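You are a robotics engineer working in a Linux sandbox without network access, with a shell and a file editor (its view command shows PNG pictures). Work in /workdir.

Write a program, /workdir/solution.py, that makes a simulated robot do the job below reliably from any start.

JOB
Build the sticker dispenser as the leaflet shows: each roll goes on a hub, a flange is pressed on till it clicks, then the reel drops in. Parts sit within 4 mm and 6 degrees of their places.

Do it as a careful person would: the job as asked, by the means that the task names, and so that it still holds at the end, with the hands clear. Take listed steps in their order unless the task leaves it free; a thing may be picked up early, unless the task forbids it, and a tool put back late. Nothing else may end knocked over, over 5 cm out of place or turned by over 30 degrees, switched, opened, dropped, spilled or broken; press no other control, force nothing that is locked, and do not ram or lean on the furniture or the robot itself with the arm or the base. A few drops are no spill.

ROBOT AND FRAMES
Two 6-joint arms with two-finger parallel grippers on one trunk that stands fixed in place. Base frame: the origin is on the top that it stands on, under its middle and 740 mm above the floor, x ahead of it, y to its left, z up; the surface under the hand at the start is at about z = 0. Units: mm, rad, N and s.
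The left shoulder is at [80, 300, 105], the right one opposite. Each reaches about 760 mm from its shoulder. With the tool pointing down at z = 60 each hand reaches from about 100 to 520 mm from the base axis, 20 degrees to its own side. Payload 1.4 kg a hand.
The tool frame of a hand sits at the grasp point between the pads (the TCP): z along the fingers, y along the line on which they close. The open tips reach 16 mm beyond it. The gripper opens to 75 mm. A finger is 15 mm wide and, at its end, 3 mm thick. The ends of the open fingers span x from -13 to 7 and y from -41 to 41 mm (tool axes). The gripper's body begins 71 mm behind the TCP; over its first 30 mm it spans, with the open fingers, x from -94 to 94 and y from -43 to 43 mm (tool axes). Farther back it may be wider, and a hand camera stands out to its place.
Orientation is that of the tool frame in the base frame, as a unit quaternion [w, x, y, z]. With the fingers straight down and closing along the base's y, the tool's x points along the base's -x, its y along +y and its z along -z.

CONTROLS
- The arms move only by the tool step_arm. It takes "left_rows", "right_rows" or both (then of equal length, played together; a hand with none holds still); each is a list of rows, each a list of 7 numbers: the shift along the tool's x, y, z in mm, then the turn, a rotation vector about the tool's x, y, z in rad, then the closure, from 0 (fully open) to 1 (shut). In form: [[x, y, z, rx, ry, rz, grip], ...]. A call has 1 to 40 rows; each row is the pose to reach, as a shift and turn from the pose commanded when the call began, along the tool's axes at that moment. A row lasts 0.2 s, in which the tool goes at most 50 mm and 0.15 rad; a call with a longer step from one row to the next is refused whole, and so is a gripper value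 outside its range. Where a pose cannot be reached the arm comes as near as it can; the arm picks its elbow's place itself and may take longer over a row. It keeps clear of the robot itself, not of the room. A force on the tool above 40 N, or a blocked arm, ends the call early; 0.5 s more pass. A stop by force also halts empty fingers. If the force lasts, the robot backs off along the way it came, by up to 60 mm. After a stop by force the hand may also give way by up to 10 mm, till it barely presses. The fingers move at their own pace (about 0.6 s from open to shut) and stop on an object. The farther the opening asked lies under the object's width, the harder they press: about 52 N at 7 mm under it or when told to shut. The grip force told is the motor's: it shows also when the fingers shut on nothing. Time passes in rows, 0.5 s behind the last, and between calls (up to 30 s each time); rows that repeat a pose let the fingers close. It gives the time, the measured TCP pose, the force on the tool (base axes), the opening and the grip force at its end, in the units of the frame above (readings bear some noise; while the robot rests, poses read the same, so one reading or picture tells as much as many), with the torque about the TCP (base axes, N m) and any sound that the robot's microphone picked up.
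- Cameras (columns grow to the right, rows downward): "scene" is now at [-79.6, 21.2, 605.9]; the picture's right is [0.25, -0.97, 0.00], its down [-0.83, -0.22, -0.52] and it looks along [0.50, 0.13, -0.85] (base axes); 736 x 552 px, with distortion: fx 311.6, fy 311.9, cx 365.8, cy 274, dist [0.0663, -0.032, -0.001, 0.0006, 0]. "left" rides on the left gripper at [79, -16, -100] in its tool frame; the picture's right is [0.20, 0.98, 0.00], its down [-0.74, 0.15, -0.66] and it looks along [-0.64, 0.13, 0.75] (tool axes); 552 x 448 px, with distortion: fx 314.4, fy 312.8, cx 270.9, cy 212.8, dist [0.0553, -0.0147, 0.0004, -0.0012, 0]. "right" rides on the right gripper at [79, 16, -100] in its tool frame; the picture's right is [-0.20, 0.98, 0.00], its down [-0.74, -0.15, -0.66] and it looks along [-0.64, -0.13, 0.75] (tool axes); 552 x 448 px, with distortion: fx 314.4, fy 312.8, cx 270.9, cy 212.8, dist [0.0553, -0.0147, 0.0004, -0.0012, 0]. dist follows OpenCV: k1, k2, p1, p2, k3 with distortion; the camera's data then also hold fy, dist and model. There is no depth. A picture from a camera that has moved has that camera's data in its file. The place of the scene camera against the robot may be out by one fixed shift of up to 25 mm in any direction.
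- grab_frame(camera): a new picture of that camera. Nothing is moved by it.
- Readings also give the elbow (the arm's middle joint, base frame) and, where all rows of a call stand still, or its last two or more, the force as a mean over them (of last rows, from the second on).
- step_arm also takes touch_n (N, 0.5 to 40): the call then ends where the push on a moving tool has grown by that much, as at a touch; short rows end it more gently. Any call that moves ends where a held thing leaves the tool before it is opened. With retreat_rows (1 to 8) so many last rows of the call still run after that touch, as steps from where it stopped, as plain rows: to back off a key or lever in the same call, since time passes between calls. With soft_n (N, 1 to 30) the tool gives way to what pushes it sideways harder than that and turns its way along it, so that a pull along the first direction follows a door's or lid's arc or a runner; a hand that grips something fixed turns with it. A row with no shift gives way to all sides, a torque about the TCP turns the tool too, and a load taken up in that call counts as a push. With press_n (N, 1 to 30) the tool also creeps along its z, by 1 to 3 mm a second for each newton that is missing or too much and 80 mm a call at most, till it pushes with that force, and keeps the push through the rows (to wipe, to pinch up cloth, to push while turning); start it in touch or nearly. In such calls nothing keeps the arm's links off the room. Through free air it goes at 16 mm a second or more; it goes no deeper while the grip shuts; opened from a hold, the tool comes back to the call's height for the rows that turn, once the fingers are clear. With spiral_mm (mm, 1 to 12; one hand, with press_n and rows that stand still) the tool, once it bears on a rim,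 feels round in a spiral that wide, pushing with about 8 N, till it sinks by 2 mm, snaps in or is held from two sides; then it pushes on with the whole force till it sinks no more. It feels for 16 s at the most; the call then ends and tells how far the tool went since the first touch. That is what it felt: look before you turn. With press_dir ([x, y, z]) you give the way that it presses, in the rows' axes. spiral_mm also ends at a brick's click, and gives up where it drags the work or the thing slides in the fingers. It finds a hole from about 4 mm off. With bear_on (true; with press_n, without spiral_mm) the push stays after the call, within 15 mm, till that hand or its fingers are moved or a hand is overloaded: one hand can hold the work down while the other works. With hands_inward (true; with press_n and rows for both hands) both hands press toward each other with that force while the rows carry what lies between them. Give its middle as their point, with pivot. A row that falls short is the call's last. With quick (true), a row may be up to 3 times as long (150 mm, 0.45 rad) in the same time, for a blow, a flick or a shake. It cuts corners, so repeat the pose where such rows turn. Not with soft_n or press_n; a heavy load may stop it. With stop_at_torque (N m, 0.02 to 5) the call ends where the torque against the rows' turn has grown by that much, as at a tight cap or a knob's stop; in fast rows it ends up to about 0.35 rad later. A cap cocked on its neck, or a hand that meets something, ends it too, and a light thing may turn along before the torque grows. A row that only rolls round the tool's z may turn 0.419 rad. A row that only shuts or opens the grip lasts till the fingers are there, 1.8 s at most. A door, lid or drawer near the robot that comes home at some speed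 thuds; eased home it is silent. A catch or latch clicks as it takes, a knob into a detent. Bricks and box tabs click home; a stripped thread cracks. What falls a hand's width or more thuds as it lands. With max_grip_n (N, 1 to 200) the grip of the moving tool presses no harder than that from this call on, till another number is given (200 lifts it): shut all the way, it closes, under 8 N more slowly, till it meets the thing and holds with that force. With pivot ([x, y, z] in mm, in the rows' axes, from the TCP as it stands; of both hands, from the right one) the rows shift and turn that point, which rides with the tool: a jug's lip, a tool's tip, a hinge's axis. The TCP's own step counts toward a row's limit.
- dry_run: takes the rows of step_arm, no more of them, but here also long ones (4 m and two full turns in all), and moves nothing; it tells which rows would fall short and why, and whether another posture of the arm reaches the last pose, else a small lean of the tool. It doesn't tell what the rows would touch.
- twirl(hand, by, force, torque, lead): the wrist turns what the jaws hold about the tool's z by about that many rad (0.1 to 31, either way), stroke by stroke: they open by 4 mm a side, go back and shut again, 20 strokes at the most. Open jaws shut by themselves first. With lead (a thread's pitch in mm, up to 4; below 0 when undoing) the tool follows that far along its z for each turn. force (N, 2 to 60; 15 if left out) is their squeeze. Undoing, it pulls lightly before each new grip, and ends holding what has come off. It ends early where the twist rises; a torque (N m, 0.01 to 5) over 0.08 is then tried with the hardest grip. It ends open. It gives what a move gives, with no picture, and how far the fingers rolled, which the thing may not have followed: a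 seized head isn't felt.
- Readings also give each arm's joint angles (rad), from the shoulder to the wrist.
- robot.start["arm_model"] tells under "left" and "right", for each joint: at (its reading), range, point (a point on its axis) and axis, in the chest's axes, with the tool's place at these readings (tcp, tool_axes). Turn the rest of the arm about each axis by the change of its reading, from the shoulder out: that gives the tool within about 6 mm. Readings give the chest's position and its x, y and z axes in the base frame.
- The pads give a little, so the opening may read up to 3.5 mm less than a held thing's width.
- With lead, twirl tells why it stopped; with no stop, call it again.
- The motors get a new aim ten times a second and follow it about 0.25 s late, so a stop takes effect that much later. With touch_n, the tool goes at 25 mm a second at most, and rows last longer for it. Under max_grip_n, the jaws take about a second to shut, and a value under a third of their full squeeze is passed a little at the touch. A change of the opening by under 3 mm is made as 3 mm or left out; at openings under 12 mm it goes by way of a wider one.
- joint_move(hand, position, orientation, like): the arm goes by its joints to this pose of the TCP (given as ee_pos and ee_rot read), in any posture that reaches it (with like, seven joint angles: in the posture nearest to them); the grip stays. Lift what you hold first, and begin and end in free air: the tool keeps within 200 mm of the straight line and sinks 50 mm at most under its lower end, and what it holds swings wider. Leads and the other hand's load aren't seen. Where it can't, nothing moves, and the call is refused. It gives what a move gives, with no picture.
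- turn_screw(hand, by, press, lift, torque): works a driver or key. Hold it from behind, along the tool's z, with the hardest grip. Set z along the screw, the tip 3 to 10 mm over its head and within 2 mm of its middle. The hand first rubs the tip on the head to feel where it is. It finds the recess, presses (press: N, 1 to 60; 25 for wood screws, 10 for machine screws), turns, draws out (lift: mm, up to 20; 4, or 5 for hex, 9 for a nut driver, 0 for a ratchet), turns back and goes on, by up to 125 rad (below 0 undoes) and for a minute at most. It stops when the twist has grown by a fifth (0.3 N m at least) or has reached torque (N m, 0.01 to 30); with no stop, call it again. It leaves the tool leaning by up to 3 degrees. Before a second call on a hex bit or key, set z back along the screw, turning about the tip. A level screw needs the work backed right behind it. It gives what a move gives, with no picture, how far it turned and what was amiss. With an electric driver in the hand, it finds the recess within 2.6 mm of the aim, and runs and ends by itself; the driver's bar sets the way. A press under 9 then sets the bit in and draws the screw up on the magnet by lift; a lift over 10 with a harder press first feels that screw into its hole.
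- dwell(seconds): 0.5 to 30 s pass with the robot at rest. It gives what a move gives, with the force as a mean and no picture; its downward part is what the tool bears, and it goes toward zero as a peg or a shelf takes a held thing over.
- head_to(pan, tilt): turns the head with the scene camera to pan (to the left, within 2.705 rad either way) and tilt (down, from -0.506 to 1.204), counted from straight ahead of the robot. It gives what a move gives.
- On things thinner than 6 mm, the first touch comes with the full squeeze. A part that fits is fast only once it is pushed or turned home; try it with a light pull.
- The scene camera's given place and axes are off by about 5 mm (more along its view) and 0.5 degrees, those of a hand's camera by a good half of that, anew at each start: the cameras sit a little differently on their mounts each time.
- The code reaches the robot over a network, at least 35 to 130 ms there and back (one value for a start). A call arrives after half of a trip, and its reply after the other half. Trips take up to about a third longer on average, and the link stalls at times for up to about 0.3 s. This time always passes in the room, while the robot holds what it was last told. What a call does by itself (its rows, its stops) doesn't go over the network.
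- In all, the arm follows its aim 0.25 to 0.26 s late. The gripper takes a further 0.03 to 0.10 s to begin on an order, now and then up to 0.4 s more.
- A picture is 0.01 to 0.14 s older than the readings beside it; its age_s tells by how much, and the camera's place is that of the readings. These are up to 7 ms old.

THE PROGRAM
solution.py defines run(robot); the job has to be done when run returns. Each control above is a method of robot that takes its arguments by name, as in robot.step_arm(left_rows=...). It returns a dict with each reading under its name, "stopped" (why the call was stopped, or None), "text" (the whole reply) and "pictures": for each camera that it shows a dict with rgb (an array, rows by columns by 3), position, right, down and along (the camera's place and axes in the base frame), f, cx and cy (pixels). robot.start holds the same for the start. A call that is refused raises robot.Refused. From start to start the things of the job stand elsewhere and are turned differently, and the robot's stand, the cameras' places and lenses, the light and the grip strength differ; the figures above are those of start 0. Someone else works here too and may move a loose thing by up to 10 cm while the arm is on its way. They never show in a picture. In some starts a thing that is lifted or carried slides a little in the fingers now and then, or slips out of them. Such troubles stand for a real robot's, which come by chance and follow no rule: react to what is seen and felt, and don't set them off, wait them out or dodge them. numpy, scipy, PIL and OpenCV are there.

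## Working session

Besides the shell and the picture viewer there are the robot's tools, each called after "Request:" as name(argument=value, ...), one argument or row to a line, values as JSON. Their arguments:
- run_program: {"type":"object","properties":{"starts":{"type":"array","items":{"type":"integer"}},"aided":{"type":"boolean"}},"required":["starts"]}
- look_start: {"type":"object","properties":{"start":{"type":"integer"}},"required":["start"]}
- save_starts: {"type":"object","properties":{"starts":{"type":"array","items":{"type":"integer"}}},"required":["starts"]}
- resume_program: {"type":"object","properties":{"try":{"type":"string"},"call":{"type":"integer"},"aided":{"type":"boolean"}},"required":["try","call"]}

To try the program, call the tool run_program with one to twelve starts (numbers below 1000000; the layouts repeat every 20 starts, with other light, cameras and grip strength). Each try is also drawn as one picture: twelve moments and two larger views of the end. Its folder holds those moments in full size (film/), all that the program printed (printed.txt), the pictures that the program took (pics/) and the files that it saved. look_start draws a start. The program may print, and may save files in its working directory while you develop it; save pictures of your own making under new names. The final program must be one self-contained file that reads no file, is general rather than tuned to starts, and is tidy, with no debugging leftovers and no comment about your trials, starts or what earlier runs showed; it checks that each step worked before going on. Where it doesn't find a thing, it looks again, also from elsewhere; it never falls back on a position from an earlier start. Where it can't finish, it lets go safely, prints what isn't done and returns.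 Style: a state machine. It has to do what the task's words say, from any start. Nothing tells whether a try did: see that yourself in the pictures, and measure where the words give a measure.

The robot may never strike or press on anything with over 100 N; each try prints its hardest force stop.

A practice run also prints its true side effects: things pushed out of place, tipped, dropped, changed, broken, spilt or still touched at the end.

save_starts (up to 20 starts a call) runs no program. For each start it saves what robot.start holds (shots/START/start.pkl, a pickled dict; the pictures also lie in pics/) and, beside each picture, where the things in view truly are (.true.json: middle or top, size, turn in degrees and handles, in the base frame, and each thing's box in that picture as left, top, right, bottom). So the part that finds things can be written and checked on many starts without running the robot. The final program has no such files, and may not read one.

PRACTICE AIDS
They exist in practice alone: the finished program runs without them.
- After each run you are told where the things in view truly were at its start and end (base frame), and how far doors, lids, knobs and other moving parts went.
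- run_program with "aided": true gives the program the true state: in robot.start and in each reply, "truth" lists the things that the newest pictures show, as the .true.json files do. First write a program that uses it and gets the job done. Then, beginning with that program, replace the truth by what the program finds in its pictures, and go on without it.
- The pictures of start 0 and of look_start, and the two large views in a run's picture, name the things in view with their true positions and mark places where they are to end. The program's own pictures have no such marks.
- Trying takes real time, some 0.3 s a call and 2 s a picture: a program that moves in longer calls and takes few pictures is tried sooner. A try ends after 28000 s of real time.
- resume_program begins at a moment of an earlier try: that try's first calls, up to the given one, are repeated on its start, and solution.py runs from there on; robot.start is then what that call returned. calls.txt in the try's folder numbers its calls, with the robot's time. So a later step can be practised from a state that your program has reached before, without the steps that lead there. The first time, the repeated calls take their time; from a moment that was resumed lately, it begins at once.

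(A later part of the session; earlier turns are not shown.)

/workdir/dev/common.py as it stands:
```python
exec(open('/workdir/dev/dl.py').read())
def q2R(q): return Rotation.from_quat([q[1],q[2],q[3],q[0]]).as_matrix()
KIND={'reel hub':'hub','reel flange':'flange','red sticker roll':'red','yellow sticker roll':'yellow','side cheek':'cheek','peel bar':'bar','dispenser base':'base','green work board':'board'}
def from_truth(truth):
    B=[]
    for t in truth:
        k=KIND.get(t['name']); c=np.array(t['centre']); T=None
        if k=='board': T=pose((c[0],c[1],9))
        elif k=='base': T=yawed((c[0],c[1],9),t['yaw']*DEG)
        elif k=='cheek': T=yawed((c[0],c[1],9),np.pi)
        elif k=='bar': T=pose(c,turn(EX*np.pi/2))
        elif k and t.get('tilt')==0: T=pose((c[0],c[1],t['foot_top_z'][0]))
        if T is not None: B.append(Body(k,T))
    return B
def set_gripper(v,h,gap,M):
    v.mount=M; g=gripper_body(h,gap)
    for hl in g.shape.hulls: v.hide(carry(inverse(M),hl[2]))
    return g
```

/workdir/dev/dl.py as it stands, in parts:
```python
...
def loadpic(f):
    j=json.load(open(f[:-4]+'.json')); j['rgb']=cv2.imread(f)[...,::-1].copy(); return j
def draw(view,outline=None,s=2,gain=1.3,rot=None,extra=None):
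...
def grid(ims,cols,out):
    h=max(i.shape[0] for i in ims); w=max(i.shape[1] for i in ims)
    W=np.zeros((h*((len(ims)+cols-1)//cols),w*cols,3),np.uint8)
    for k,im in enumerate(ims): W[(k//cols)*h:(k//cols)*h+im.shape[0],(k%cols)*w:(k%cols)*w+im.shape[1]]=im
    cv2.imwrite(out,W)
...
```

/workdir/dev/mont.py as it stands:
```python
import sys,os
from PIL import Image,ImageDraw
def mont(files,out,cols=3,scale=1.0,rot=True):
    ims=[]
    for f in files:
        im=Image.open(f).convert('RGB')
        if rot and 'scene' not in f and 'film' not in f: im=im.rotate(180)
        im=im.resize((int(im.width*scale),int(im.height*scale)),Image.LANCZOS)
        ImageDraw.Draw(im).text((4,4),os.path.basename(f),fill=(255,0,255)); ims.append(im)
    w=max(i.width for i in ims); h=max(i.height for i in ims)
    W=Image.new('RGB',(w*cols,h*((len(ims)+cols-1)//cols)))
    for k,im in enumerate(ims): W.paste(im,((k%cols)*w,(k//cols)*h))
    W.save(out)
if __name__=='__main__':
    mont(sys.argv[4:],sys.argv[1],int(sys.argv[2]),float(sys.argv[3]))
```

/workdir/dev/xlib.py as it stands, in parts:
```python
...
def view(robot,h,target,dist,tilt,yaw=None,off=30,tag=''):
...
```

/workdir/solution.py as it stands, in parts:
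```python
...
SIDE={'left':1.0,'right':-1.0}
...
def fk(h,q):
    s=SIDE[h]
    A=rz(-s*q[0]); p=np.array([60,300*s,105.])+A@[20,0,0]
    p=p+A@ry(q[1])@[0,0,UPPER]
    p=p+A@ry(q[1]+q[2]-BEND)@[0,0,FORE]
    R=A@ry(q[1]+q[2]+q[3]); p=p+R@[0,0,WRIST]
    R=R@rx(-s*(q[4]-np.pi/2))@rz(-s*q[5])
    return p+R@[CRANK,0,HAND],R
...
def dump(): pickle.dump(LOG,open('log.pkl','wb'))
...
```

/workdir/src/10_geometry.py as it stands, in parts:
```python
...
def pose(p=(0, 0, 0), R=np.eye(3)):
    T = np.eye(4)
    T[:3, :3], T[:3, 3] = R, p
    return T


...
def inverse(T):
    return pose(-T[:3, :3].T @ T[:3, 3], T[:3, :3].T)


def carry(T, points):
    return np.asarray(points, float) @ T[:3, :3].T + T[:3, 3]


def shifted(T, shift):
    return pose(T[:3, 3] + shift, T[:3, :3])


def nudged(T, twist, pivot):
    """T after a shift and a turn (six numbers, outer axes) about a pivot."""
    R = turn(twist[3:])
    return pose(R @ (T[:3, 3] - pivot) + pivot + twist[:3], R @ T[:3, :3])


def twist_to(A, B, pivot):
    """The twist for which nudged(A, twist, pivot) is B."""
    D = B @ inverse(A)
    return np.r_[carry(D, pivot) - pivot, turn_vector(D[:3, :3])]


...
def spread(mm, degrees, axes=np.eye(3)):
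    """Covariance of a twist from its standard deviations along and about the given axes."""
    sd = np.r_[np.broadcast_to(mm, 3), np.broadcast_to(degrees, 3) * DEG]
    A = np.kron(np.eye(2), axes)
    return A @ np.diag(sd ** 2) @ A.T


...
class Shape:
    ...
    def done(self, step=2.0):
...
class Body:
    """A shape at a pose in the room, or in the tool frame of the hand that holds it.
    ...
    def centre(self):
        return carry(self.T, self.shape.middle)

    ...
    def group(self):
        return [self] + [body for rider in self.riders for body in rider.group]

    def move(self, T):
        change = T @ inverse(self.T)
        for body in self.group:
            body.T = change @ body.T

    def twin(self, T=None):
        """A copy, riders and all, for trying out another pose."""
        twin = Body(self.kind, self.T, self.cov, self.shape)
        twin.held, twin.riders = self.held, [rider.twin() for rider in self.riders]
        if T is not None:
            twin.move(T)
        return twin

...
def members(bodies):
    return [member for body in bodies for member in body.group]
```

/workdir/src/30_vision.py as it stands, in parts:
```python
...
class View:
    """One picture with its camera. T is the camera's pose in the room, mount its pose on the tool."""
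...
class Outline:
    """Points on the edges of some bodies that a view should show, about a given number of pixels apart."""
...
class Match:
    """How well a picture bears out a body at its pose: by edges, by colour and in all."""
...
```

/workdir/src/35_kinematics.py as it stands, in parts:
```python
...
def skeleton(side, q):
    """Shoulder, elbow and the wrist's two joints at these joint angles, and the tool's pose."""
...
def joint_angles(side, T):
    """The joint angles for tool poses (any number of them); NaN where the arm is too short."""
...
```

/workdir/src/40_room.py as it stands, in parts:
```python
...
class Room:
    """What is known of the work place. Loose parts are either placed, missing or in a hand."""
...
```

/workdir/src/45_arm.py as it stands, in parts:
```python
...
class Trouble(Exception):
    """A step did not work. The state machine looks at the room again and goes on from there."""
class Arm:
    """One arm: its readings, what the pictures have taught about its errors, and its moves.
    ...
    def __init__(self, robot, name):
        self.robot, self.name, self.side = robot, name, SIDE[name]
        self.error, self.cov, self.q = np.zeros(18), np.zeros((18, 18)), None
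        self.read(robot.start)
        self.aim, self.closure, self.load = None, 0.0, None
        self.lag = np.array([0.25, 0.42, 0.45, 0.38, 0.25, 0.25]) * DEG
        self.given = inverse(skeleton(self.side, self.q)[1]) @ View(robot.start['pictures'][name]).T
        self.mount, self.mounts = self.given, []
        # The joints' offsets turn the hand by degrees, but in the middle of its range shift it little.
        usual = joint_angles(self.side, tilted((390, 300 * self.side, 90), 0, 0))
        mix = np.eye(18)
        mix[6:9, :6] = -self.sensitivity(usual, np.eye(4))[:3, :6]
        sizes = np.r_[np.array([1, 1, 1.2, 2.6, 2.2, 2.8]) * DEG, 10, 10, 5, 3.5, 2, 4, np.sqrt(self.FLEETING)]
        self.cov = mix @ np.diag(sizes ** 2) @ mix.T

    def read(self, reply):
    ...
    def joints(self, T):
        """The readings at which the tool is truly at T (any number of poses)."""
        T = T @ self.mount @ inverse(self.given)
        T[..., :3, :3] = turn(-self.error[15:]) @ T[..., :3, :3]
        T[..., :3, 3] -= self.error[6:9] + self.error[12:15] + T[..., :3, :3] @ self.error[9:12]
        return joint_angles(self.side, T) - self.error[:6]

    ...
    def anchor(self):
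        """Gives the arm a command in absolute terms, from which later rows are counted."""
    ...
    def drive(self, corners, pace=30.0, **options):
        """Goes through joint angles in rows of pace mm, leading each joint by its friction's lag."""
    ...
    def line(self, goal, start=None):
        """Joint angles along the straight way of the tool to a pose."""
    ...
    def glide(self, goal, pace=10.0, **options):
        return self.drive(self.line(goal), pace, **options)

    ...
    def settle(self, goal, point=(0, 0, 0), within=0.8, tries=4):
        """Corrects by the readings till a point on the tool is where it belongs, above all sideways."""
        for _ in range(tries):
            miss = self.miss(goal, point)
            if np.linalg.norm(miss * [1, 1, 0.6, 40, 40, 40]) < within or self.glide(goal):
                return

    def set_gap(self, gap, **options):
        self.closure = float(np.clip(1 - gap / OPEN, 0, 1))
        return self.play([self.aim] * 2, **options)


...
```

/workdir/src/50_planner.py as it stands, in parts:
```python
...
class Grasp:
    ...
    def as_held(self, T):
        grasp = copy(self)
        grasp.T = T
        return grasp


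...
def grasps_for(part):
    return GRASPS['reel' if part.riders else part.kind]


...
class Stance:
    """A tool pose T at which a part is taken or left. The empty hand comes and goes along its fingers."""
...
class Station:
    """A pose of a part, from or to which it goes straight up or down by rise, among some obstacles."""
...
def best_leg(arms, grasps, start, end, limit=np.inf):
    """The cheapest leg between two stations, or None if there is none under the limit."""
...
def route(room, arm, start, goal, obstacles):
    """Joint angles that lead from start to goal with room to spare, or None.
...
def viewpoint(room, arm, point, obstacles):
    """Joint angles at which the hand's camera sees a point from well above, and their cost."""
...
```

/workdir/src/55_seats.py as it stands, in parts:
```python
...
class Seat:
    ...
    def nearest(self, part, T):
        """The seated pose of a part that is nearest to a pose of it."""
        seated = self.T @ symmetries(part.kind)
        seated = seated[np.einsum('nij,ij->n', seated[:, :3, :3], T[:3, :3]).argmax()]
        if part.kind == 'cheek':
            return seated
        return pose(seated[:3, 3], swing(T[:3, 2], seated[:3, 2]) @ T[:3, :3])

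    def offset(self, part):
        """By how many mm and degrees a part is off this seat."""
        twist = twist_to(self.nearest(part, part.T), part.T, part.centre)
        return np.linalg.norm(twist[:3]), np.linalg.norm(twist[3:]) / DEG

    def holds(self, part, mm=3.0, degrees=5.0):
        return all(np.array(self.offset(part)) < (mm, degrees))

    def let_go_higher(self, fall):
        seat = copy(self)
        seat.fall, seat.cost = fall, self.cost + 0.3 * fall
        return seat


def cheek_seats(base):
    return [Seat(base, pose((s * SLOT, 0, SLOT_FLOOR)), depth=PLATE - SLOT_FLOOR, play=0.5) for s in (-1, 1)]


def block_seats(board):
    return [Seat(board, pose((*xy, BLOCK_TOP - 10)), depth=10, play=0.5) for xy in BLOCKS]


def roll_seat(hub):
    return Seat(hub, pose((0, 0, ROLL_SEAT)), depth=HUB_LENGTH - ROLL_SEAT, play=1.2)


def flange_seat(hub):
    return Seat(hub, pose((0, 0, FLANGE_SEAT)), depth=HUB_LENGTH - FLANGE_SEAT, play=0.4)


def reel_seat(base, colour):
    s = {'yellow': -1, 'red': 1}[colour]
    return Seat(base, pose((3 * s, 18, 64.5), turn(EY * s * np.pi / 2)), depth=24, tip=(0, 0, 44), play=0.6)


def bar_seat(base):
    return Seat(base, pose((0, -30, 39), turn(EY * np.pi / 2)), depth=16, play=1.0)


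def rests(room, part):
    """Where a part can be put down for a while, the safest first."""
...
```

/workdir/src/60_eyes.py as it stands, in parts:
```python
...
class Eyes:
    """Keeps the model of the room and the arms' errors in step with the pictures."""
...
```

```bash
cd /workdir && cat > src/70_hands.py <<'E'
# ---------------------------------------------------------------- taking and leaving parts

LIFT = 24.0
SQUEEZE = {'yellow': 25, 'red': 25}


class Hands:
    """The moves by which an arm takes a part and leaves it elsewhere."""

    def __init__(self, room, eyes, arms):
        self.room, self.eyes, self.arms = room, eyes, arms

    def obstacles(self, *without):
        return [body for body in members(self.room.bodies) if body not in members(without)]

    def source(self, part, T=None):
        return Station(self.room, part, part.T if T is None else T, LIFT, self.obstacles(part), taking=True)

    def target(self, part, seat):
        return Station(self.room, part, shifted(seat.T, EZ * seat.fall), seat.depth + 12 - seat.fall,
                       self.obstacles(part), taking=False)

    def travel(self, arm, q):
        """Moves an arm through free air, with the other one out of the way."""
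        for other in self.arms:
            if other is not arm and q is not PARKED:
                self.park(other)
        corners = route(self.room, arm, arm.q, q, self.obstacles() + self.room.posts)
        if corners is None:
            raise Trouble('there is no free way for the %s arm' % arm.name)
        note('travel', arm.name, len(corners))  #D
        if corners and arm.drive(corners, 25 if arm.load else 40):
            raise Trouble('the %s arm met something on its way' % arm.name)
        if not arm.anchored:
            arm.anchor()

    def park(self, arm):
        if abs(arm.q - PARKED).max() > 0.1:
            self.travel(arm, PARKED)

    def inspect(self, point, arms):
        """Looks at a point from above with the hand that sees it best."""
        obstacles = self.obstacles() + self.room.posts
        views = [(*viewpoint(self.room, arm, point, obstacles), arm) for arm in arms]
        q, cost, arm = min(views, key=lambda entry: entry[1])
        if q is None:
            return []
        arm.closure = arm.closure if arm.load else 0.0
        self.travel(arm, q)
        return self.eyes.look(arm)

    def take(self, leg, part):
        """Picks a part up. Returns False, with nothing touched, if it is not where it was planned for."""
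        arm, planned = leg.arm, part.T
        relative = inverse(planned) @ leg.take.T
        arm.closure = 1 - leg.take.opening / OPEN
        self.travel(arm, arm.joints(leg.take.hover))
        for back in (Stance.BACK, 20, None):
            if part not in self.eyes.look(arm):
                part.inspected = False
                return False
            change = twist_to(planned, part.T, part.centre)
            if np.linalg.norm(change[:3]) > 5 or np.linalg.norm(change[3:]) > 8 * DEG:
                return False
            goal = part.T @ relative
            miss = arm.miss(goal @ pose((0, 0, -(back or 20))), EZ * TIP)
            note('take miss', back, miss[:3], miss[3:] / DEG)  #D
            if back is None or np.linalg.norm(miss[:3] @ goal[:3, :2]) < 2:
                break
            arm.glide(goal @ pose((0, 0, -20)))
        if arm.glide(goal, 8):
            raise Trouble('the fingers met something')
        arm.settle(goal, EZ * 7, within=1.0)
        note('at grasp', arm.miss(goal, EZ * 7)[:3])  #D
        arm.set_gap(0, max_grip_n=SQUEEZE.get(part.group[-1].kind, 25 if part.riders else 200))
        note('gap', arm.gap, leg.grasp.width, arm.reply[arm.name + '_grip_force'])  #D
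        if not -5 < arm.gap - leg.grasp.width < 3:
            part.inspected = False
            raise Trouble('the %s was not gripped' % part.kind)
        slide = twist_to(leg.grasp.T, inverse(arm.T) @ part.T @ inverse(leg.grasp.T @ inverse(leg.grasp.T)), EZ * 7)
        self.hold(arm, part, leg, relative)
        if arm.glide(shifted(arm.T, EZ * LIFT), 6):
            raise Trouble('the %s is stuck' % part.kind)
        self.watch(arm)
        return True

    def hold(self, arm, part, leg, relative):
        """Hands a part over from the room's model to the arm. The pads centre it between them."""
        slide = twist_to(inverse(relative), inverse(arm.T) @ part.T, EZ * 7) * [1, 0, 1, 0, 1, 0]
        part.move(nudged(inverse(relative), slide, EZ * 7))
        for body in part.group:
            body.held, body.cov = True, spread(0.6, 0.7)
        part.cov = spread((1.2, 0.4, 1.2), (0.8, 3, 0.8))
        self.room.placed.remove(part)
        arm.load, arm.grasp, arm.width = part, leg.grasp, arm.gap

    def watch(self, arm):
        """Looks at the load and at what is around it. Raises Trouble if the load has gone."""
        seen = self.eyes.look(arm)
        if arm.gap < arm.width - 4:
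            raise Trouble('the %s has slipped out' % arm.load.kind)
        return seen

    def goal(self, arm, seat, up):
        """The tool's pose at which the load is so far above its seat."""
        T = seat.nearest(arm.load, arm.T @ arm.load.T)
        return shifted(T, seat.holder.axis * up) @ inverse(arm.load.T)

    def height(self, arm, seat):
        """How far the load's tip is above its seat."""
        return -arm.miss(self.goal(arm, seat, 0), carry(arm.load.T, seat.tip))[:3] @ seat.holder.axis

    def bring(self, arm, seat):
        """Carries the load to a little above its seat."""
        for _ in range(4):
            station = self.target(arm.load.twin(), seat)
            station.part.held = False
            stance = station.stance(arm, arm.grasp.as_held(arm.load.T))
            if stance.T is None:
                raise Trouble('the %s cannot be put in place as it is held' % arm.load.kind)
            self.travel(arm, arm.joints(shifted(stance.T, EZ * station.rise)))
            seen = self.watch(arm)
            if seat.holder is not self.room.board and seat.holder not in self.room.placed:
                raise Trouble('the %s has been moved' % seat.holder.kind)
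            change = twist_to(stance.T, self.goal(arm, seat, seat.fall), stance.T[:3, 3])
            note('bring', change[:3], change[3:] / DEG)  #D
            if np.linalg.norm(change[:3]) < 7 and np.linalg.norm(change[3:]) < 9 * DEG:
                return
        raise Trouble('the %s does not keep still' % arm.load.kind)

    def align(self, arm, seat, up, play, rounds=4):
        """Holds the load so far above its seat, correcting by pictures till it is in line."""
        for _ in range(rounds):
            tip = carry(arm.load.T, seat.tip)
            arm.settle(self.goal(arm, seat, up), tip, within=play)
            before = arm.miss(self.goal(arm, seat, up), tip)  #D
            self.watch(arm)
            miss = arm.miss(self.goal(arm, seat, up), tip)
            note('align', up, before[:3], '->', miss[:3], miss[3:] / DEG)  #D
            if np.linalg.norm(miss * [1, 1, 0.3, 20, 20, 20]) < 1.5 * play:
                break

    def insert(self, arm, seat):
        """Lowers the load into its seat."""
        for attempt in range(4):
            self.align(arm, seat, seat.depth + 3, seat.play)
            entered = max(seat.depth - 5, 0)
            stopped = arm.glide(self.goal(arm, seat, entered), 2.5)
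            self.watch(arm)
            note('entered', stopped, self.height(arm, seat), 'of', seat.depth, arm.force)  #D
            if self.height(arm, seat) < entered + 2:
                break
            arm.glide(self.goal(arm, seat, seat.depth + 4), 5)
        else:
            raise Trouble('the %s does not go in' % arm.load.kind)
        stopped = arm.glide(self.goal(arm, seat, seat.fall + 0.3), 4)
        self.watch(arm)
        note('seated', stopped, self.height(arm, seat), arm.force)  #D

    def press(self, arm, seat):
        """Pushes the load home till it clicks."""
        for extra in (2, 5, 9, 13, 17):
            stopped = arm.glide(self.goal(arm, seat, -extra), 3)
            note('press', extra, stopped, self.height(arm, seat), arm.force, arm.reply['text'][-120:])  #D
            if 'click' in arm.reply['text'] or stopped:
                break
        arm.glide(self.goal(arm, seat, 0), 3)

    def let_go(self, arm):
        """Opens the fingers and draws them back. The load goes back into the room's model."""
        part, arm.load = arm.load, None
        part.move(arm.T @ part.T)
        for body in part.group:
            body.held = False
        part.cov = spread(1.5, 2)
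        self.room.placed.append(part)
        arm.set_gap(min(arm.grasp.width + 9, OPEN), max_grip_n=200)
        arm.glide(arm.T @ pose((0, 0, -Stance.BACK)), 8)
        return part

    def leave(self, arm, seat):
        """Puts the load on a seat. Returns whether a picture then shows it there."""
        self.bring(arm, seat)
        self.insert(arm, seat)
        if arm.load.kind == 'flange' and seat.holder.kind == 'hub':
            self.press(arm, seat)
        part = self.let_go(arm)
        part.move(seat.nearest(part, part.T))
        seen = self.eyes.look(arm)
        note('left', part.kind, part in seen, seat.offset(part))  #D
        return part in seen and seat.holds(part)
E
python3 - <<'E'
s=open('/workdir/src/70_hands.py').read()
s=s.replace("        slide = twist_to(leg.grasp.T, inverse(arm.T) @ part.T @ inverse(leg.grasp.T @ inverse(leg.grasp.T)), EZ * 7)\n","")
open('/workdir/src/70_hands.py','w').write(s)
s=open('/workdir/src/45_arm.py').read()
s=s.replace("self.aim, self.closure, self.load = None, 0.0, None","self.aim, self.anchored, self.closure = self.q, False, 0.0\n        self.load, self.grasp, self.width = None, None, 0.0")
open('/workdir/src/45_arm.py','w').write(s)
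E
cat > src/80_job.py <<'E'
# ---------------------------------------------------------------- the job

RELAY = 20.0


class Job:
    """The state machine. Each state does one thing and names the next; decide names the first step not done."""

    def __init__(self, robot):
        self.robot, self.room = robot, Room()
        self.arms = [Arm(robot, name) for name in SIDE]
        self.eyes = Eyes(robot, self.room, self.arms)
        self.hands = Hands(self.room, self.eyes, self.arms)
        self.colour, self.workplace, self.steps, self.state = None, None, 0, 'survey'

    def run(self):
        while self.state != 'done':
            checkpoint(self)  #D
            self.steps += 1
            try:
                self.state = getattr(self, self.state)()
            except Trouble as trouble:
                print('Trouble:', trouble)
                note('TROUBLE', trouble)  #D
                return

    # -------- what there is

    def parts(self, kind):
        return [body for body in self.room.placed if body.kind == kind]

    @property
    def base(self):
        return next(iter(self.parts('base')), None)

    def fitted(self, kind):
        return [body for body in members(self.parts('base')) if body.kind == kind]

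    # -------- states

    def survey(self):
        self.eyes.overview(self.robot.start['pictures']['scene'])
        for arm in self.arms:
            arm.drive([arm.q - np.eye(6)[1] * 0.33], 20)
        for arm in self.arms:
            self.hands.park(arm)
        self.eyes.overview()
        for arm, block in zip(self.arms, block_seats(self.room.board)[::-1]):
            for point in (block.T[:3, 3], self.base.T[:3, 3]):
                self.hands.inspect(point, [arm])
        return 'decide'

    def decide(self):
        self.eyes.overview()
        if len(self.fitted('cheek')) < 2:
            return 'cheek'
        for self.colour in ('yellow', 'red'):
            if not self.fitted(self.colour):
                hub = next((hub for hub in self.parts('hub') if hub.riders and hub.riders[0].kind == self.colour), None)
                if hub:
                    self.workplace = (hub, None)
                    return 'reel' if len(hub.riders) > 1 else 'flange'
                if not self.workplace or self.workplace[0] not in self.room.placed:
                    self.workplace = self.choose_workplace()
                hub, block = self.workplace
                return 'roll' if block.holds(hub, 4, 9) else 'hub'
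        return 'finish' if self.fitted('bar') else 'bar'

    def cheek(self):
        free = [seat for seat in cheek_seats(self.base) if not any(seat.holds(c, 9, 20) for c in self.fitted('cheek'))]
        return self.transfer(self.parts('cheek'), free)

    def hub(self):
        return self.transfer([self.workplace[0]], [self.workplace[1]])

    def roll(self):
        return self.transfer(self.parts(self.colour), [roll_seat(self.workplace[0])])

    def flange(self):
        return self.transfer(self.parts('flange'), [flange_seat(self.workplace[0])])

    def reel(self):
        return self.transfer([self.workplace[0]], [reel_seat(self.base, self.colour)])

    def bar(self):
        return self.transfer(self.parts('bar'), [bar_seat(self.base), bar_seat(self.base).let_go_higher(8)])

    def finish(self):
        for arm in self.arms:
            self.hands.park(arm)
        return 'done'

    # -------- planning

    def direct(self, parts, seats, start=None):
        """The cheapest (leg, part, seat) that brings one of the parts to one of the seats, or None."""
        best = None
        for part in parts:
            source = self.hands.source(part, start)
            for seat in seats:
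                limit = best[0].cost - seat.cost if best else np.inf
                leg = best_leg(self.arms, grasps_for(part), source, self.hands.target(part, seat), limit)
                if leg:
                    leg.cost += seat.cost
                    best = (leg, part, seat)
        return best

    def relayed(self, parts, seats):
        """The first (leg, part, rest) of two legs that lead to one of the seats, or None."""
        best, limit = None, np.inf
        for part in parts:
            source, targets = self.hands.source(part), [self.hands.target(part, seat) for seat in seats]
            stops = rests(self.room, part)
            stops.sort(key=lambda stop: sum(np.linalg.norm(stop.T[:3, 3] - p) ** 2 for p in (part.centre, seats[0].T[:3, 3])))
            for k, stop in enumerate(stops):
                if best and k > 16:
                    break
                first = best_leg(self.arms, grasps_for(part), source, self.hands.target(part, stop), limit - 4)
                onward = first and self.hands.source(part, stop.T)
                for target in targets if first else ():
                    second = best_leg(self.arms, grasps_for(part), onward, target, limit - first.cost)
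                    if second:
                        best, limit = (first, part, stop), first.cost + second.cost
        return best

    def choose_workplace(self):
        """The hub and the block with which the next reel is made most easily."""
        def cost(plan):
            return plan[0].cost if plan else RELAY
        options = []
        blocks = block_seats(self.room.board)
        hubs = [hub for hub in self.parts('hub') if not hub.riders]
        for block in blocks:
            there = [hub for hub in self.parts('hub') if block.holds(hub, 4, 9)]
            for hub in [hub for hub in hubs if hub in there or not there]:
                total, T = 0 if there else cost(self.direct([hub], [block])), hub.T
                hub.move(block.T)
                total += cost(self.direct(self.parts(self.colour), [roll_seat(hub)]))
                total += cost(self.direct(self.parts('flange'), [flange_seat(hub)]))
                hub.riders = [Body(self.colour, roll_seat(hub).T), Body('flange', flange_seat(hub).T)]
                total += cost(self.direct([hub], [reel_seat(self.base, self.colour)]))
                hub.riders = []
                hub.move(T)
                options.append((total, hub, block))
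        note('workplaces', [round(o[0], 1) for o in options])  #D
        return min(options, key=lambda option: option[0])[1:]

    def transfer(self, parts, seats):
        """Brings one of the parts to one of the seats, or a leg nearer to it."""
        plan = self.direct(parts, seats) or self.relayed(parts, seats)
        if not plan:
            raise Trouble('no way is found to put the %s in place' % parts[0].kind)
        leg, part, seat = plan
        note('PLAN', part.kind, part.centre, leg.arm.name, 'lean', leg.grasp.lean, 'cost', round(leg.cost, 1), 'to', seat.T[:3, 3])  #D
        if not part.inspected:
            self.hands.inspect(part.centre, [leg.arm])
            return self.state
        if self.hands.take(leg, part) and self.hands.leave(leg.arm, seat) and seat.holder is not self.room.board:
            self.room.placed.remove(part)
            seat.holder.riders.append(part)
        return 'decide'


def run(robot):
    Job(robot).run()
E
cat > dev/debug.py <<'E'

# ================================================================ development only
import pickle, time, sys, types, os, traceback
np.set_printoptions(precision=1, suppress=True, linewidth=200)
DBG = {'log': None, 'calls': 0, 'pics': 0, 't': 0.0, 'truth': {}, 'looks': 0, 'robot': None, 't0': time.time(), 'real': 0.0}


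def note(*a):
    if DBG['log'] is None:
        DBG['log'] = open('notes.txt', 'w')
    print('[%d %.0fs]' % (DBG['calls'], DBG['t']), *[round(float(x), 2) if isinstance(x, (float, np.floating)) else
          tuple(round(float(y), 1) for y in x) if isinstance(x, tuple) else x for x in a], file=DBG['log'], flush=True)


class Spy:
    def __init__(self, robot):
        self.robot, self.start, self.Refused = robot, robot.start, robot.Refused
        self.replies = open('replies.pkl', 'wb')

    def __getattr__(self, name):
        def call(**kw):
            t = time.time()
            DBG['calls'] += 1
            try:
                r = getattr(self.robot, name)(**kw)
            except self.Refused as e:
                note('REFUSED', name, e)
                raise
            DBG['real'] += time.time() - t
            DBG['t'] = r.get('t', DBG['t'])
            if r.get('truth'):
                DBG['truth'] = r['truth']
            DBG['pics'] += name == 'grab_frame'
            pickle.dump((name, kw, {k: v for k, v in r.items() if k != 'pictures'}), self.replies)
            if r.get('stopped') or r.get('sound') or r.get('sounds'):
                note('REPLY', name, r.get('stopped'), r.get('sound'), r.get('sounds'))
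            return r
        return call


class Saver(pickle.Pickler):
    def persistent_id(self, o):
        if isinstance(o, Spy):
            return ('robot',)
        if isinstance(o, type) and globals().get(o.__name__) is o and o.__name__ not in ('Rotation', 'ConvexHull'):
            return ('class', o.__name__)
        if isinstance(o, Shape):
            for k, s in SHAPES.items():
                if s is o:
                    return ('shape', k)
        return None


class Loader(pickle.Unpickler):
    def persistent_load(self, p):
        return DBG['robot'] if p[0] == 'robot' else globals()[p[1]] if p[0] == 'class' else SHAPES[p[1]]


def checkpoint(job):
    note('== STATE', job.state, 'missing', [b.kind for b in job.room.missing], 'real %.0f/%.0f' % (DBG['real'], time.time() - DBG['t0']))
    os.makedirs('state', exist_ok=True)
    Saver(open('state/job%04d.pkl' % DBG['calls'], 'wb')).dump(job)


def _wrap():
    look, overview = Eyes.look, Eyes.overview

    def logged_look(self, arm):
        os.makedirs('state', exist_ok=True)
        Saver(open('state/look%04d.pkl' % (DBG['calls'] + 1), 'wb')).dump((self, arm, DBG['pics'] + 1))
        before, was = arm.T, {b: (b.T, b.inspected) for b in self.room.placed + [arm.load] * bool(arm.load)}
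        seen = look(self, arm)
        d = twist_to(before, arm.T, before[:3, 3])
        moved = ['%s%s%s' % (b.kind, '' if was[b][1] else '*', twist_to(was[b][0], b.T, b.centre)[:3].round(1)) for b in seen
                 if b in was and np.linalg.norm(twist_to(was[b][0], b.T, b.centre)[:3]) > 0.7]
        note('  look', DBG['pics'], arm.name[0], d[:3], d[3:] / DEG, ''.join(b.kind[0] if b.kind != 'bar' else 'B' for b in seen), *moved,
             *['NEW ' + b.kind for b in self.room.placed if b not in was], *['LOST ' + b.kind for b in was if b in self.room.missing])
        return seen

    def logged_overview(self, picture=None):
        os.makedirs('state', exist_ok=True)
        Saver(open('state/over%04d.pkl' % (DBG['calls'] + 1), 'wb')).dump((self, None, DBG['pics'] + 1))
        was = {b: b.T for b in self.room.placed}
        overview(self, picture)
        note('  overview', DBG['pics'], *['NEW %s%s' % (b.kind, b.centre.round()) for b in self.room.placed if b not in was],
             *['MOVED %s%s' % (b.kind, b.centre.round()) for b in self.room.placed if b in was and b.T is not was[b]],
             *['LOST ' + b.kind for b in was if b in self.room.missing])
    Eyes.look, Eyes.overview = logged_look, logged_overview


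def run(robot):
    _wrap()
    DBG['robot'] = Spy(robot)
    try:
        if RESUME:
            job = Loader(open(RESUME, 'rb')).load()
            DBG['calls'] = int(RESUME[-8:-4])
        else:
            job = Job(DBG['robot'])
        job.run()
    except Exception:
        note(traceback.format_exc())
        print(traceback.format_exc()[-900:])
    note('END real %.0f/%.0f' % (DBG['real'], time.time() - DBG['t0']))
    print('calls', DBG['calls'], 't', DBG['t'], 'real %.0f/%.0f' % (DBG['real'], time.time() - DBG['t0']))
E
cat > dev/build.py <<'E'
"""build.py [final | RESUME.pkl]: concatenates src/ into solution.py"""
import glob,sys,re
final=sys.argv[1:]==['final']
parts=[open(f).read().rstrip('\n') for f in sorted(glob.glob('/workdir/src/[0-9]*.py'))]
s=parts[0]+'\n\n'+'\n\n\n'.join(parts[1:])+'\n'
if final: s=''.join(l for l in s.splitlines(True) if not l.rstrip().endswith('#D'))
else: s+='RESUME = %r\n'%(sys.argv[1] if sys.argv[1:] else None)+open('/workdir/dev/debug.py').read()
open('/workdir/solution.py','w').write(s); compile(s,'solution.py','exec'); print(len(s.splitlines()),'lines')
E
python3 dev/build.py
cat > dev/k1.py <<'E'
exec(open('/workdir/dev/common.py').read())
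sys.path.insert(0,'/workdir/dev'); import kin
rng=np.random.default_rng(0)
for h in SIDE:
    for _ in range(3):
        q=FOLDED+rng.normal(0,.2,6); T=skeleton(SIDE[h],q)[1]; p,R=kin.fk(h,q)
        print(abs(T[:3,3]-p).max(),abs(T[:3,:3]-R).max(),abs(joint_angles(SIDE[h],T)-q).max())
print(FOLDED)
E
python3 dev/k1.py
```

```text
2088 lines
0.0 1.1102230246251565e-16 2.220446049250313e-16
5.684341886080802e-14 0.0 2.7755575615628914e-17
0.0 0.0 4.440892098500626e-16
5.684341886080802e-14 0.0 4.440892098500626e-16
1.1368683772161603e-13 0.0 4.440892098500626e-16
5.684341886080802e-14 0.0 2.220446049250313e-16
[-0.   -0.17  1.56  1.26  1.57 -0.  ]
```

Request:
run_program(
  starts=[3],
  aided=true,
)

```text
start 3: the program ran to its end; ended at 37 s after 17 calls; force stops 0; side effects: none; picture: runs/008_start3/film.png
truly, at the start (base frame, mm): dispenser base middle [390.0, 221.0, 52.0], turned -70.0 degrees; side cheek middle [440.0, 430.0, 49.0], turned 180.0 degrees; reel hub middle [335.0, 415.0, 55.0], turned 90.0 degrees; yellow sticker roll middle [396.0, -105.0, 30.0], turned 165.0 degrees; side cheek middle [440.0, 30.0, 49.0], turned 180.0 degrees; reel hub middle [335.0, 45.0, 55.0], turned 90.0 degrees; red sticker roll middle [453.0, 557.0, 30.0], turned -63.0 degrees; peel bar middle [254.0, 230.0, 23.0], turned -90.0 degrees; reel flange middle [57.0, 481.0, 6.0], turned -171.0 degrees; reel flange middle [133.0, 16.0, 6.0], turned -41.0 degrees; yellow t-shirt middle [329.0, -328.0, 32.0], its own corners (two of the hem, then the upper outer ends) [[325.0, -249.0, 1.0], [333.0, -321.0, 1.0], [231.0, -377.0, 1.0], [406.0, -273.0, 1.0]], the middle of its top edge [307.0, -412.0, 5.0], 20% lying open; duster middle [282.0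, 795.0, 20.0], its own corners [[341.0, 818.0, 1.0], [401.0, 763.0, 24.0], [206.0, 748.0, 1.0], [282.0, 895.0, 1.0]], 23% lying open; green work board middle [355.0, 230.0, 12.0], turned -90.0 degrees
truly, at the end (base frame, mm): dispenser base middle [390.0, 221.0, 52.0], turned -70.0 degrees; side cheek middle [440.0, 430.0, 49.0], turned 180.0 degrees; reel hub middle [335.0, 415.0, 55.0], turned 90.0 degrees; yellow sticker roll middle [396.0, -105.0, 30.0], turned 165.0 degrees; side cheek middle [440.0, 30.0, 49.0], turned 180.0 degrees; reel hub middle [335.0, 45.0, 55.0], turned 90.0 degrees; red sticker roll middle [453.0, 557.0, 30.0], turned -63.0 degrees; peel bar middle [254.0, 230.0, 23.0], turned -90.0 degrees; reel flange middle [57.0, 481.0, 6.0], turned -171.0 degrees; reel flange middle [133.0, 16.0, 6.0], turned -41.0 degrees; green work board middle [355.0, 230.0, 12.0], turned -90.0 degrees; sticker dispenser leaflet middle [626.0, 237.0, 133.0], turned -89.0 degrees; duster middle [282.0, 795.0, 20.0], its own corners [[341.0, 818.0, 1.0], [401.0, 763.0, 24.0], [206.0, 748.0, 1.0], [282.0, 895.0, 1.0]], 23% lying open
Trouble: no way is found to put the cheek in place
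calls 17 t 36.5 real 23/34
```

```bash
cd /workdir && cat runs/008_start3/notes.txt; cat runs/008_start3/calls.txt | tr '\n' ';'; ls runs/008_start3/pics runs/008_start3/state | tr '\n' ' '; python3 dev/mont.py pics/a.png 3 0.8 runs/008_start3/pics/0*[1-9]_*.png
```

```text
[0 0s] == STATE survey missing ['base', 'cheek', 'cheek', 'bar', 'yellow', 'red', 'hub', 'hub', 'flange', 'flange'] real 0/0
[0 0s]   overview 0 NEW base[407. 235.  52.] NEW cheek[457.  44.  48.] NEW cheek[457. 444.  49.] NEW bar[272. 244.  23.] NEW yellow[413. -91.  30.] NEW red[471. 572.  30.] NEW hub[352.  59.  55.] NEW hub[352. 429.  55.] NEW flange[149.  30.   6.] NEW flange[ 74. 495.   6.]
[2 7s] travel left 1
[4 10s] travel right 1
[7 14s]   overview 1
[7 14s] travel left 1
[9 17s]   look 2 l [13.9 12.1 -0.6] [0.7 1.5 2.5] crh cheek*[ 2.6  0.9 -1.6] red*[ 0.8  0.5 -0.8]
[9 17s] travel left 1
[11 21s]   look 3 l [-1.6  1.4  0.1] [ 0.4 -0.4  0. ] bh base*[ 0.5  0.3 -0.4]
[11 21s] travel left 1
[12 27s] travel right 1
[14 32s]   look 4 r [13.4 12.4 -2.2] [0.4 0.9 0.4] bcBh base[-0.2 -0.3 -0.7] cheek*[ 0.6  0.4 -0.3] bar*[-1.8  3.7 -4.8]
[14 32s] travel right 1
[16 36s]   look 5 r [-0.  -2.2 -3.2] [-0.1  0.5  0.2] bBh base[-0.   0.  -5.3] bar[-3.8  2.   2.5]
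[16 36s] == STATE decide missing [] real 22/32
[17 36s]   overview 6
[17 36s] == STATE cheek missing [] real 23/34
[17 36s] TROUBLE no way is found to put the cheek in place
[17 36s] END real 23/34
1 5.2 s step_arm;2 6.9 s step_arm;3 9.7 s step_arm;4 10.5 s joint_move;5 13.3 s step_arm;6 14.1 s joint_move;7 14.2 s grab_frame;8 16.9 s step_arm;9 16.9 s grab_frame;10 21.2 s step_arm;11 21.3 s grab_frame;12 26.6 s step_arm;13 32.0 s step_arm;14 32.1 s grab_frame;15 36.5 s step_arm;16 36.5 s grab_frame;17 37.3 s grab_frame;runs/008_start3/pics: 000_left.json 000_left.png 000_right.json 000_right.png 000_scene.json 000_scene.png 009_scene.json 009_scene.png 011_left.json 011_left.png 014_left.json 014_left.png 019_right.json 019_right.png 021_right.json 021_right.png 022_scene.json 022_scene.png  runs/008_start3/state: job0000.pkl job0016.pkl job0017.pkl look0009.pkl look0011.pkl look0014.pkl look0016.pkl over0001.pkl over0007.pkl over0017.pkl 
```

View /workdir/pics/a.png

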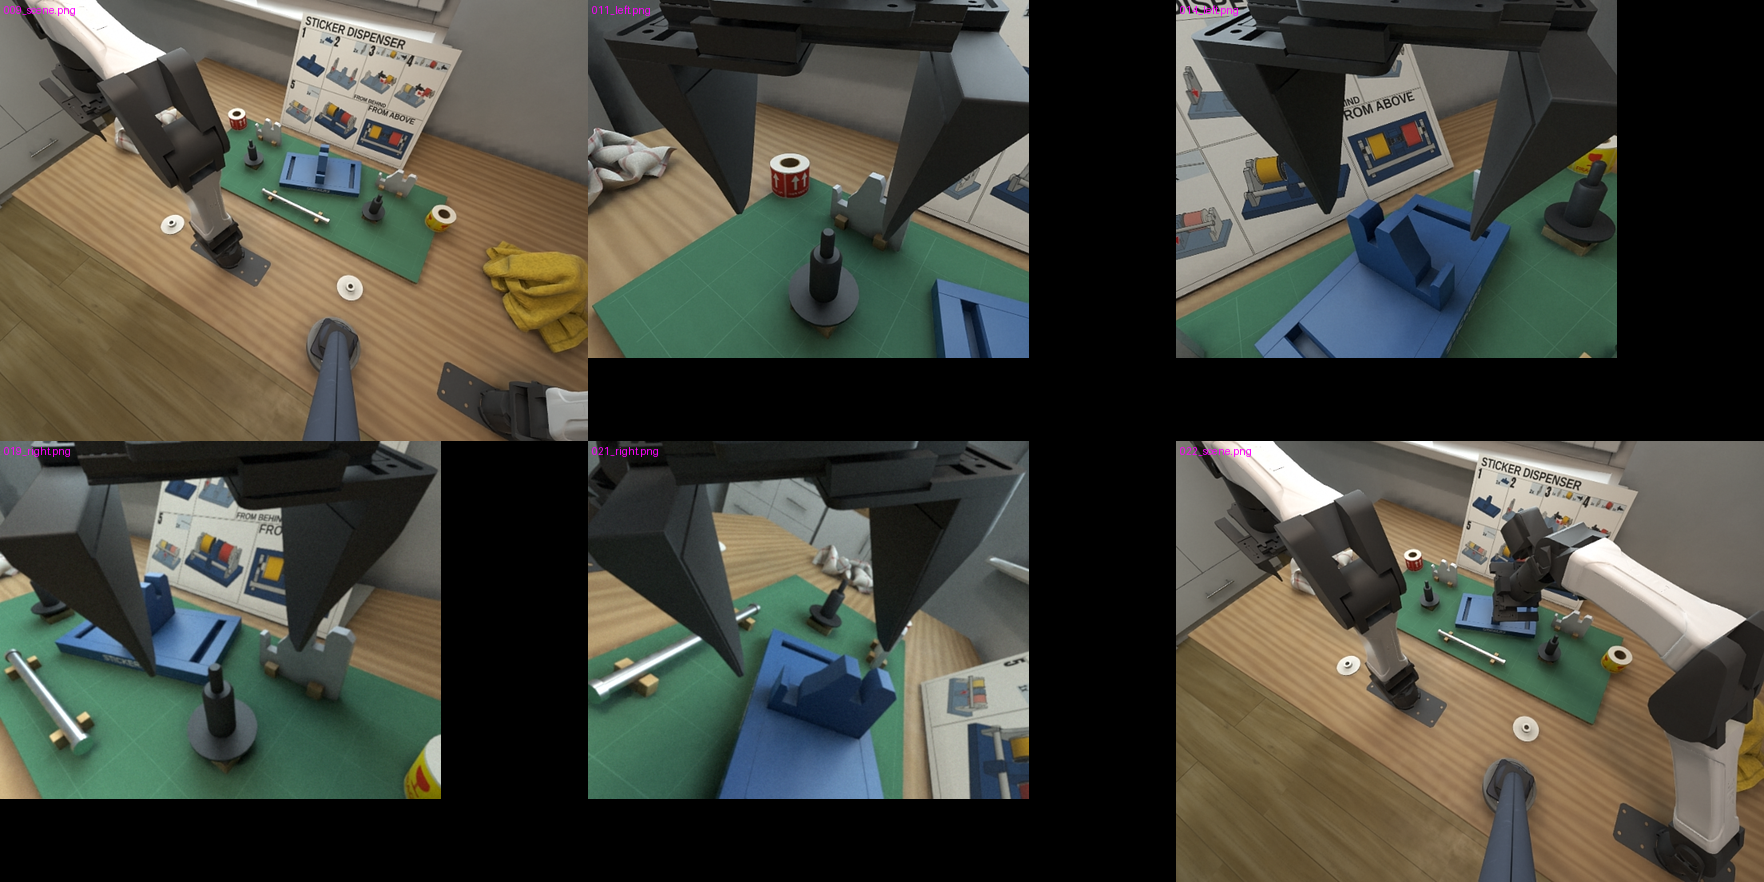

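```bash
cd /workdir && cat > dev/rp.py <<'E'
"""offline replay helpers"""
exec(open('/workdir/dev/common.py').read())
RESUME=None
_src=open('/workdir/dev/debug.py').read()
exec(_src[:_src.index('def checkpoint')])
def note(*a): print(*[round(float(x),2) if isinstance(x,(float,np.floating)) else x for x in a])
def checkpoint(j): pass
def rundir(r): return r if '/' in str(r) else sorted(glob.glob('/workdir/runs/%s*'%r))[0]
def picfiles(r): return sorted(f for f in glob.glob(rundir(r)+'/pics/*.png') if not os.path.basename(f).startswith('000'))
class Off:
    Refused=RuntimeError
    def __init__(s): s.pic=None
    def grab_frame(s,camera): return {'pictures':{camera:s.pic}}
DBG['robot']=Off()
def load(r,name): return Loader(open(rundir(r)+'/state/'+name+'.pkl','rb')).load()
def replies(r):
    f=open(rundir(r)+'/replies.pkl','rb'); out=[]
    try:
        while 1: out.append(pickle.load(f))
    except EOFError: return out
VIEWS=[]
_init=View.__init__
def _spy(self,p): _init(self,p); VIEWS[:]=[self]
View.__init__=_spy
def relook(r,call,run=True):
    name=('look%04d' if os.path.exists(rundir(r)+'/state/look%04d.pkl'%call) else 'over%04d')%call
    eyes,arm,k=load(r,name); DBG['robot'].pic=loadpic(picfiles(r)[k-1])
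    if not run: return eyes,arm
    seen=eyes.look(arm) if arm else eyes.overview()
    return eyes,arm,VIEWS[0],seen
def show(eyes,view,s=1.5,txt=None,crop=None):
    b=[x for x in eyes.room.bodies if x.kind!='leaflet']+view.load
    im=draw(view,Outline(view,b),s=s,extra=None)
    if crop: h,w=im.shape[:2]; im=im[int(crop[1]*h):int(crop[3]*h),int(crop[0]*w):int(crop[2]*w)].copy()
    if txt: cv2.putText(im,txt,(5,18),0,0.55,(0,255,255),2)
    return im
E
cat > dev/v.py <<'E'
"""v.py RUN [-s scale] [-c x0,y0,x1,y1] CALL...: replays looks, draws pics/a.png"""
exec(open('/workdir/dev/rp.py').read())
a=sys.argv[2:]; s=1.4; crop=None; cols=2
while a[0][0]=='-':
    if a[0]=='-s': s=float(a[1])
    if a[0]=='-c': crop=list(map(float,a[1].split(',')))
    if a[0]=='-n': cols=int(a[1])
    a=a[2:]
ims=[]
for c in map(int,a):
    t=time.time(); eyes,arm,v,seen=relook(sys.argv[1],c); t=time.time()-t
    out=[]
    for b in eyes.room.placed+v.load[1:]:
        m=Match(v,b,[x for x in eyes.room.bodies+v.load if x is not b])
        if m.seen>0.1: out.append('%s%s(%.2f %.2f %.2f)'%(b.kind,'+' if seen and b in seen else '',m.seen,m.edges,m.colour))
    print(c,'%.1fs'%t,*out)
    ims.append(show(eyes,v,s,str(c),crop))
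grid(ims,min(cols,len(ims)),'/workdir/pics/a.png')
E
python3 dev/v.py 008 9 11 14 16
```

```text
9 1.9s cheek+(0.57 0.66 0.51) red+(0.99 0.91 0.80) hub+(1.00 0.70 0.89)
11 1.6s base+(0.65 0.75 0.97) yellow(0.42 0.44 0.74) hub+(1.00 0.66 0.95)
14 1.7s base+(0.69 0.66 0.87) cheek+(0.78 0.51 0.64) bar+(1.00 0.65 0.80) yellow(0.11 0.57 0.87) hub+(1.00 0.65 0.77) hub(0.48 0.51 0.86)
16 0.8s
```

View /workdir/pics/a.png

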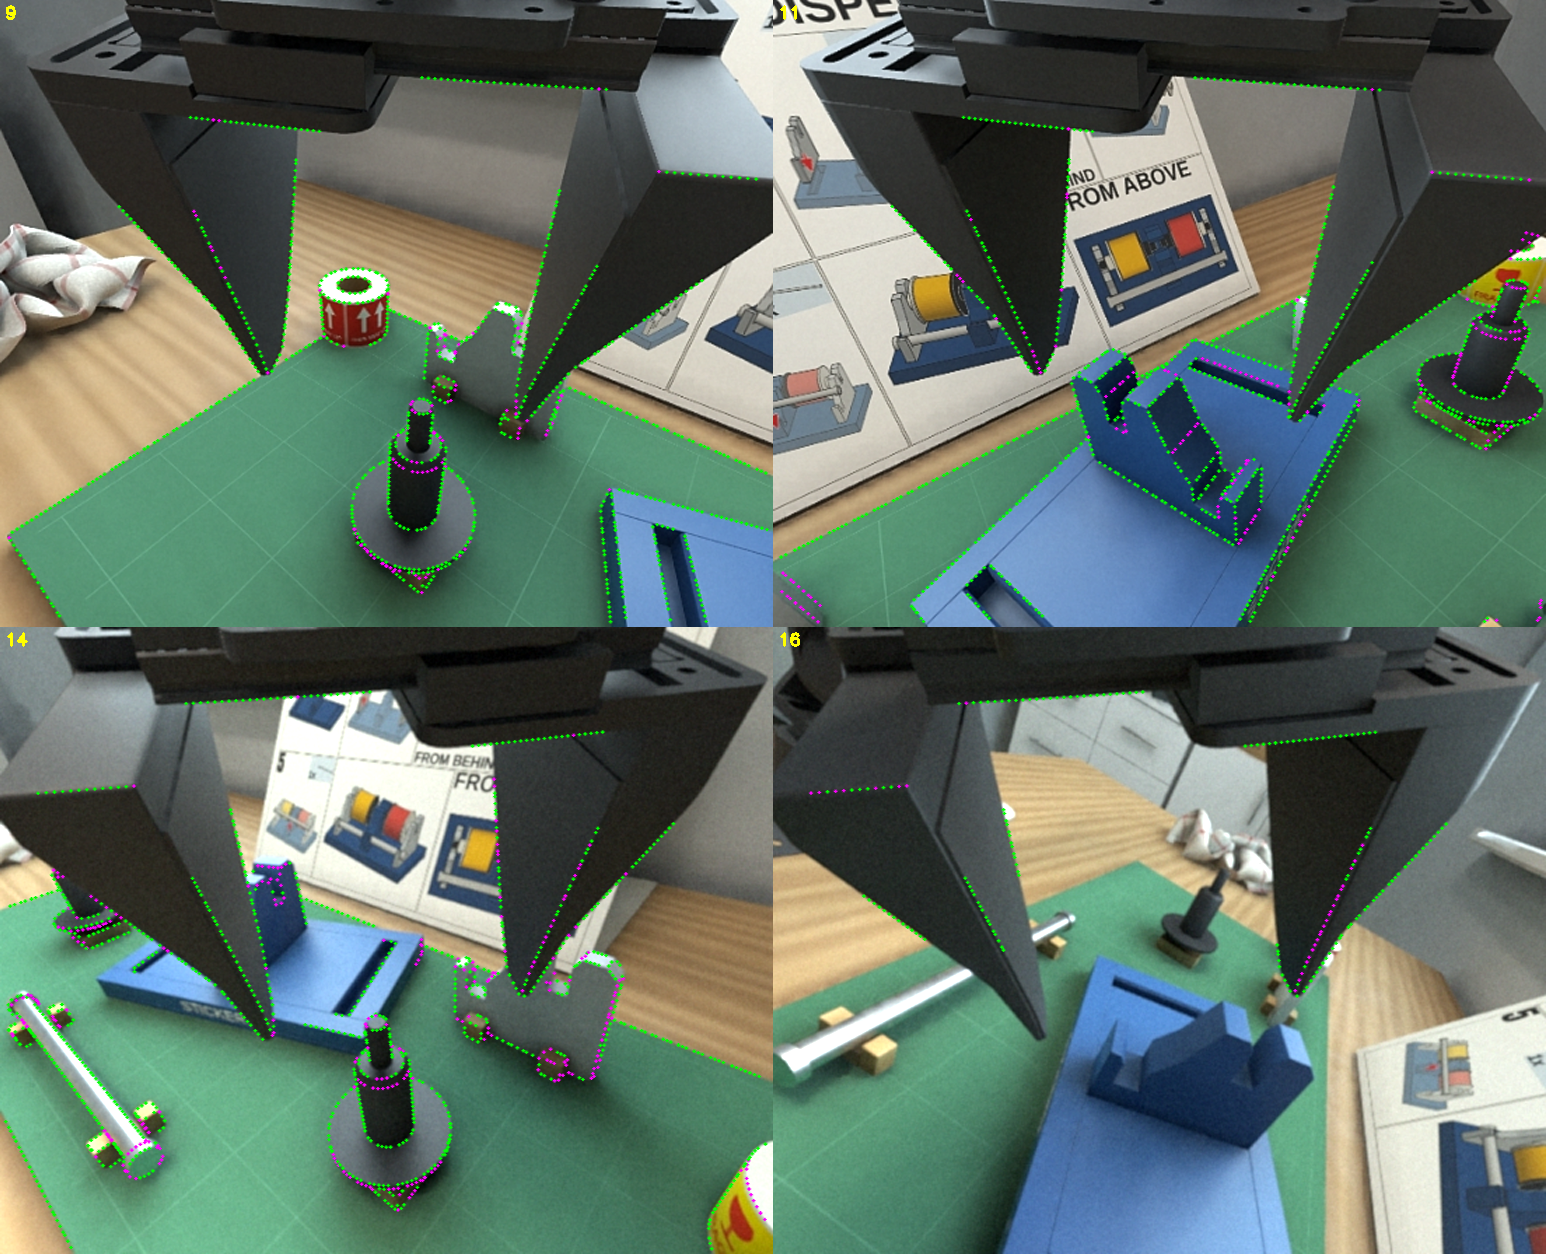

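```bash
cd /workdir && cat > dev/x.py <<'E'
exec(open('/workdir/dev/rp.py').read())
eyes,arm,v,seen=relook('008',16)
print(v.T,v.hidden.mean(),seen,[a.q for a in eyes.arms])
cv2.imwrite('pics/a.png',v.hidden*255)
E
python3 dev/x.py
```

```text
[[ -0.8  -0.5  -0.1 386.3]
 [ -0.3   0.4   0.9  58.6]
 [ -0.4   0.8  -0.5 199.6]
 [  0.    0.    0.    1. ]] 0.33905926501035194 [<__main__.Body object at 0x7f6379f8e850>, <__main__.Body object at 0x7f6379ccd5b0>, <__main__.Body object at 0x7f6379f57150>] [array([-1.3, -0.2,  1.6,  1.3,  1.6,  0. ]), array([ 1.1,  0.7,  0.9,  1. ,  1.6, -1.1])]
```

```bash
cd /workdir && python3 dev/v.py 008 16; python3 dev/v.py 008 14 16; python3 dev/v.py 008 16 16
```

```text
16 1.2s
14 1.9s base+(0.69 0.66 0.87) cheek+(0.78 0.51 0.64) bar+(1.00 0.65 0.80) yellow(0.11 0.57 0.87) hub+(1.00 0.65 0.77) hub(0.48 0.51 0.86)
16 0.9s
16 0.9s
16 0.9s
```

```bash
cd /workdir && cat > dev/x.py <<'E'
exec(open('/workdir/dev/rp.py').read())
eyes,arm,v,seen=relook('008',16)
for b in eyes.room.bodies: print(b.kind,b.centre,b.axis,len(Outline(v,[b])),len(Outline(v,[b],v.load)))
E
python3 dev/x.py
```

```text
board [372.3 243.7  11.4] [-0. -0.  1.] 270 270
base [407.2 234.7  17.3] [-0.  -0.   0.2] 0 0
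cheek [457.7  43.9  48.2] [-0. -0.  1.] 0 0
cheek [460.1 444.7  46.9] [-0. -0.  1.] 33 33
bar [266.7 249.7  20.8] [ 0. -1.  0.] 132 132
yellow [413.  -91.4  30. ] [-0. -0.  1.] 0 0
red [472.  572.1  29.1] [-0. -0.  1.] 6 6
hub [352.   59.   54.7] [-0.  0.  1.] 0 0
hub [352.1 428.8  55. ] [-0.  0.  1.] 93 93
flange [149.4  29.6   6. ] [ 0. -0.  1.] 0 0
flange [ 74.4 494.8   6. ] [0. 0. 1.] 3 3
leaflet [623.5 250.1 135.7] [-0. -0.  1.] 68 68
```

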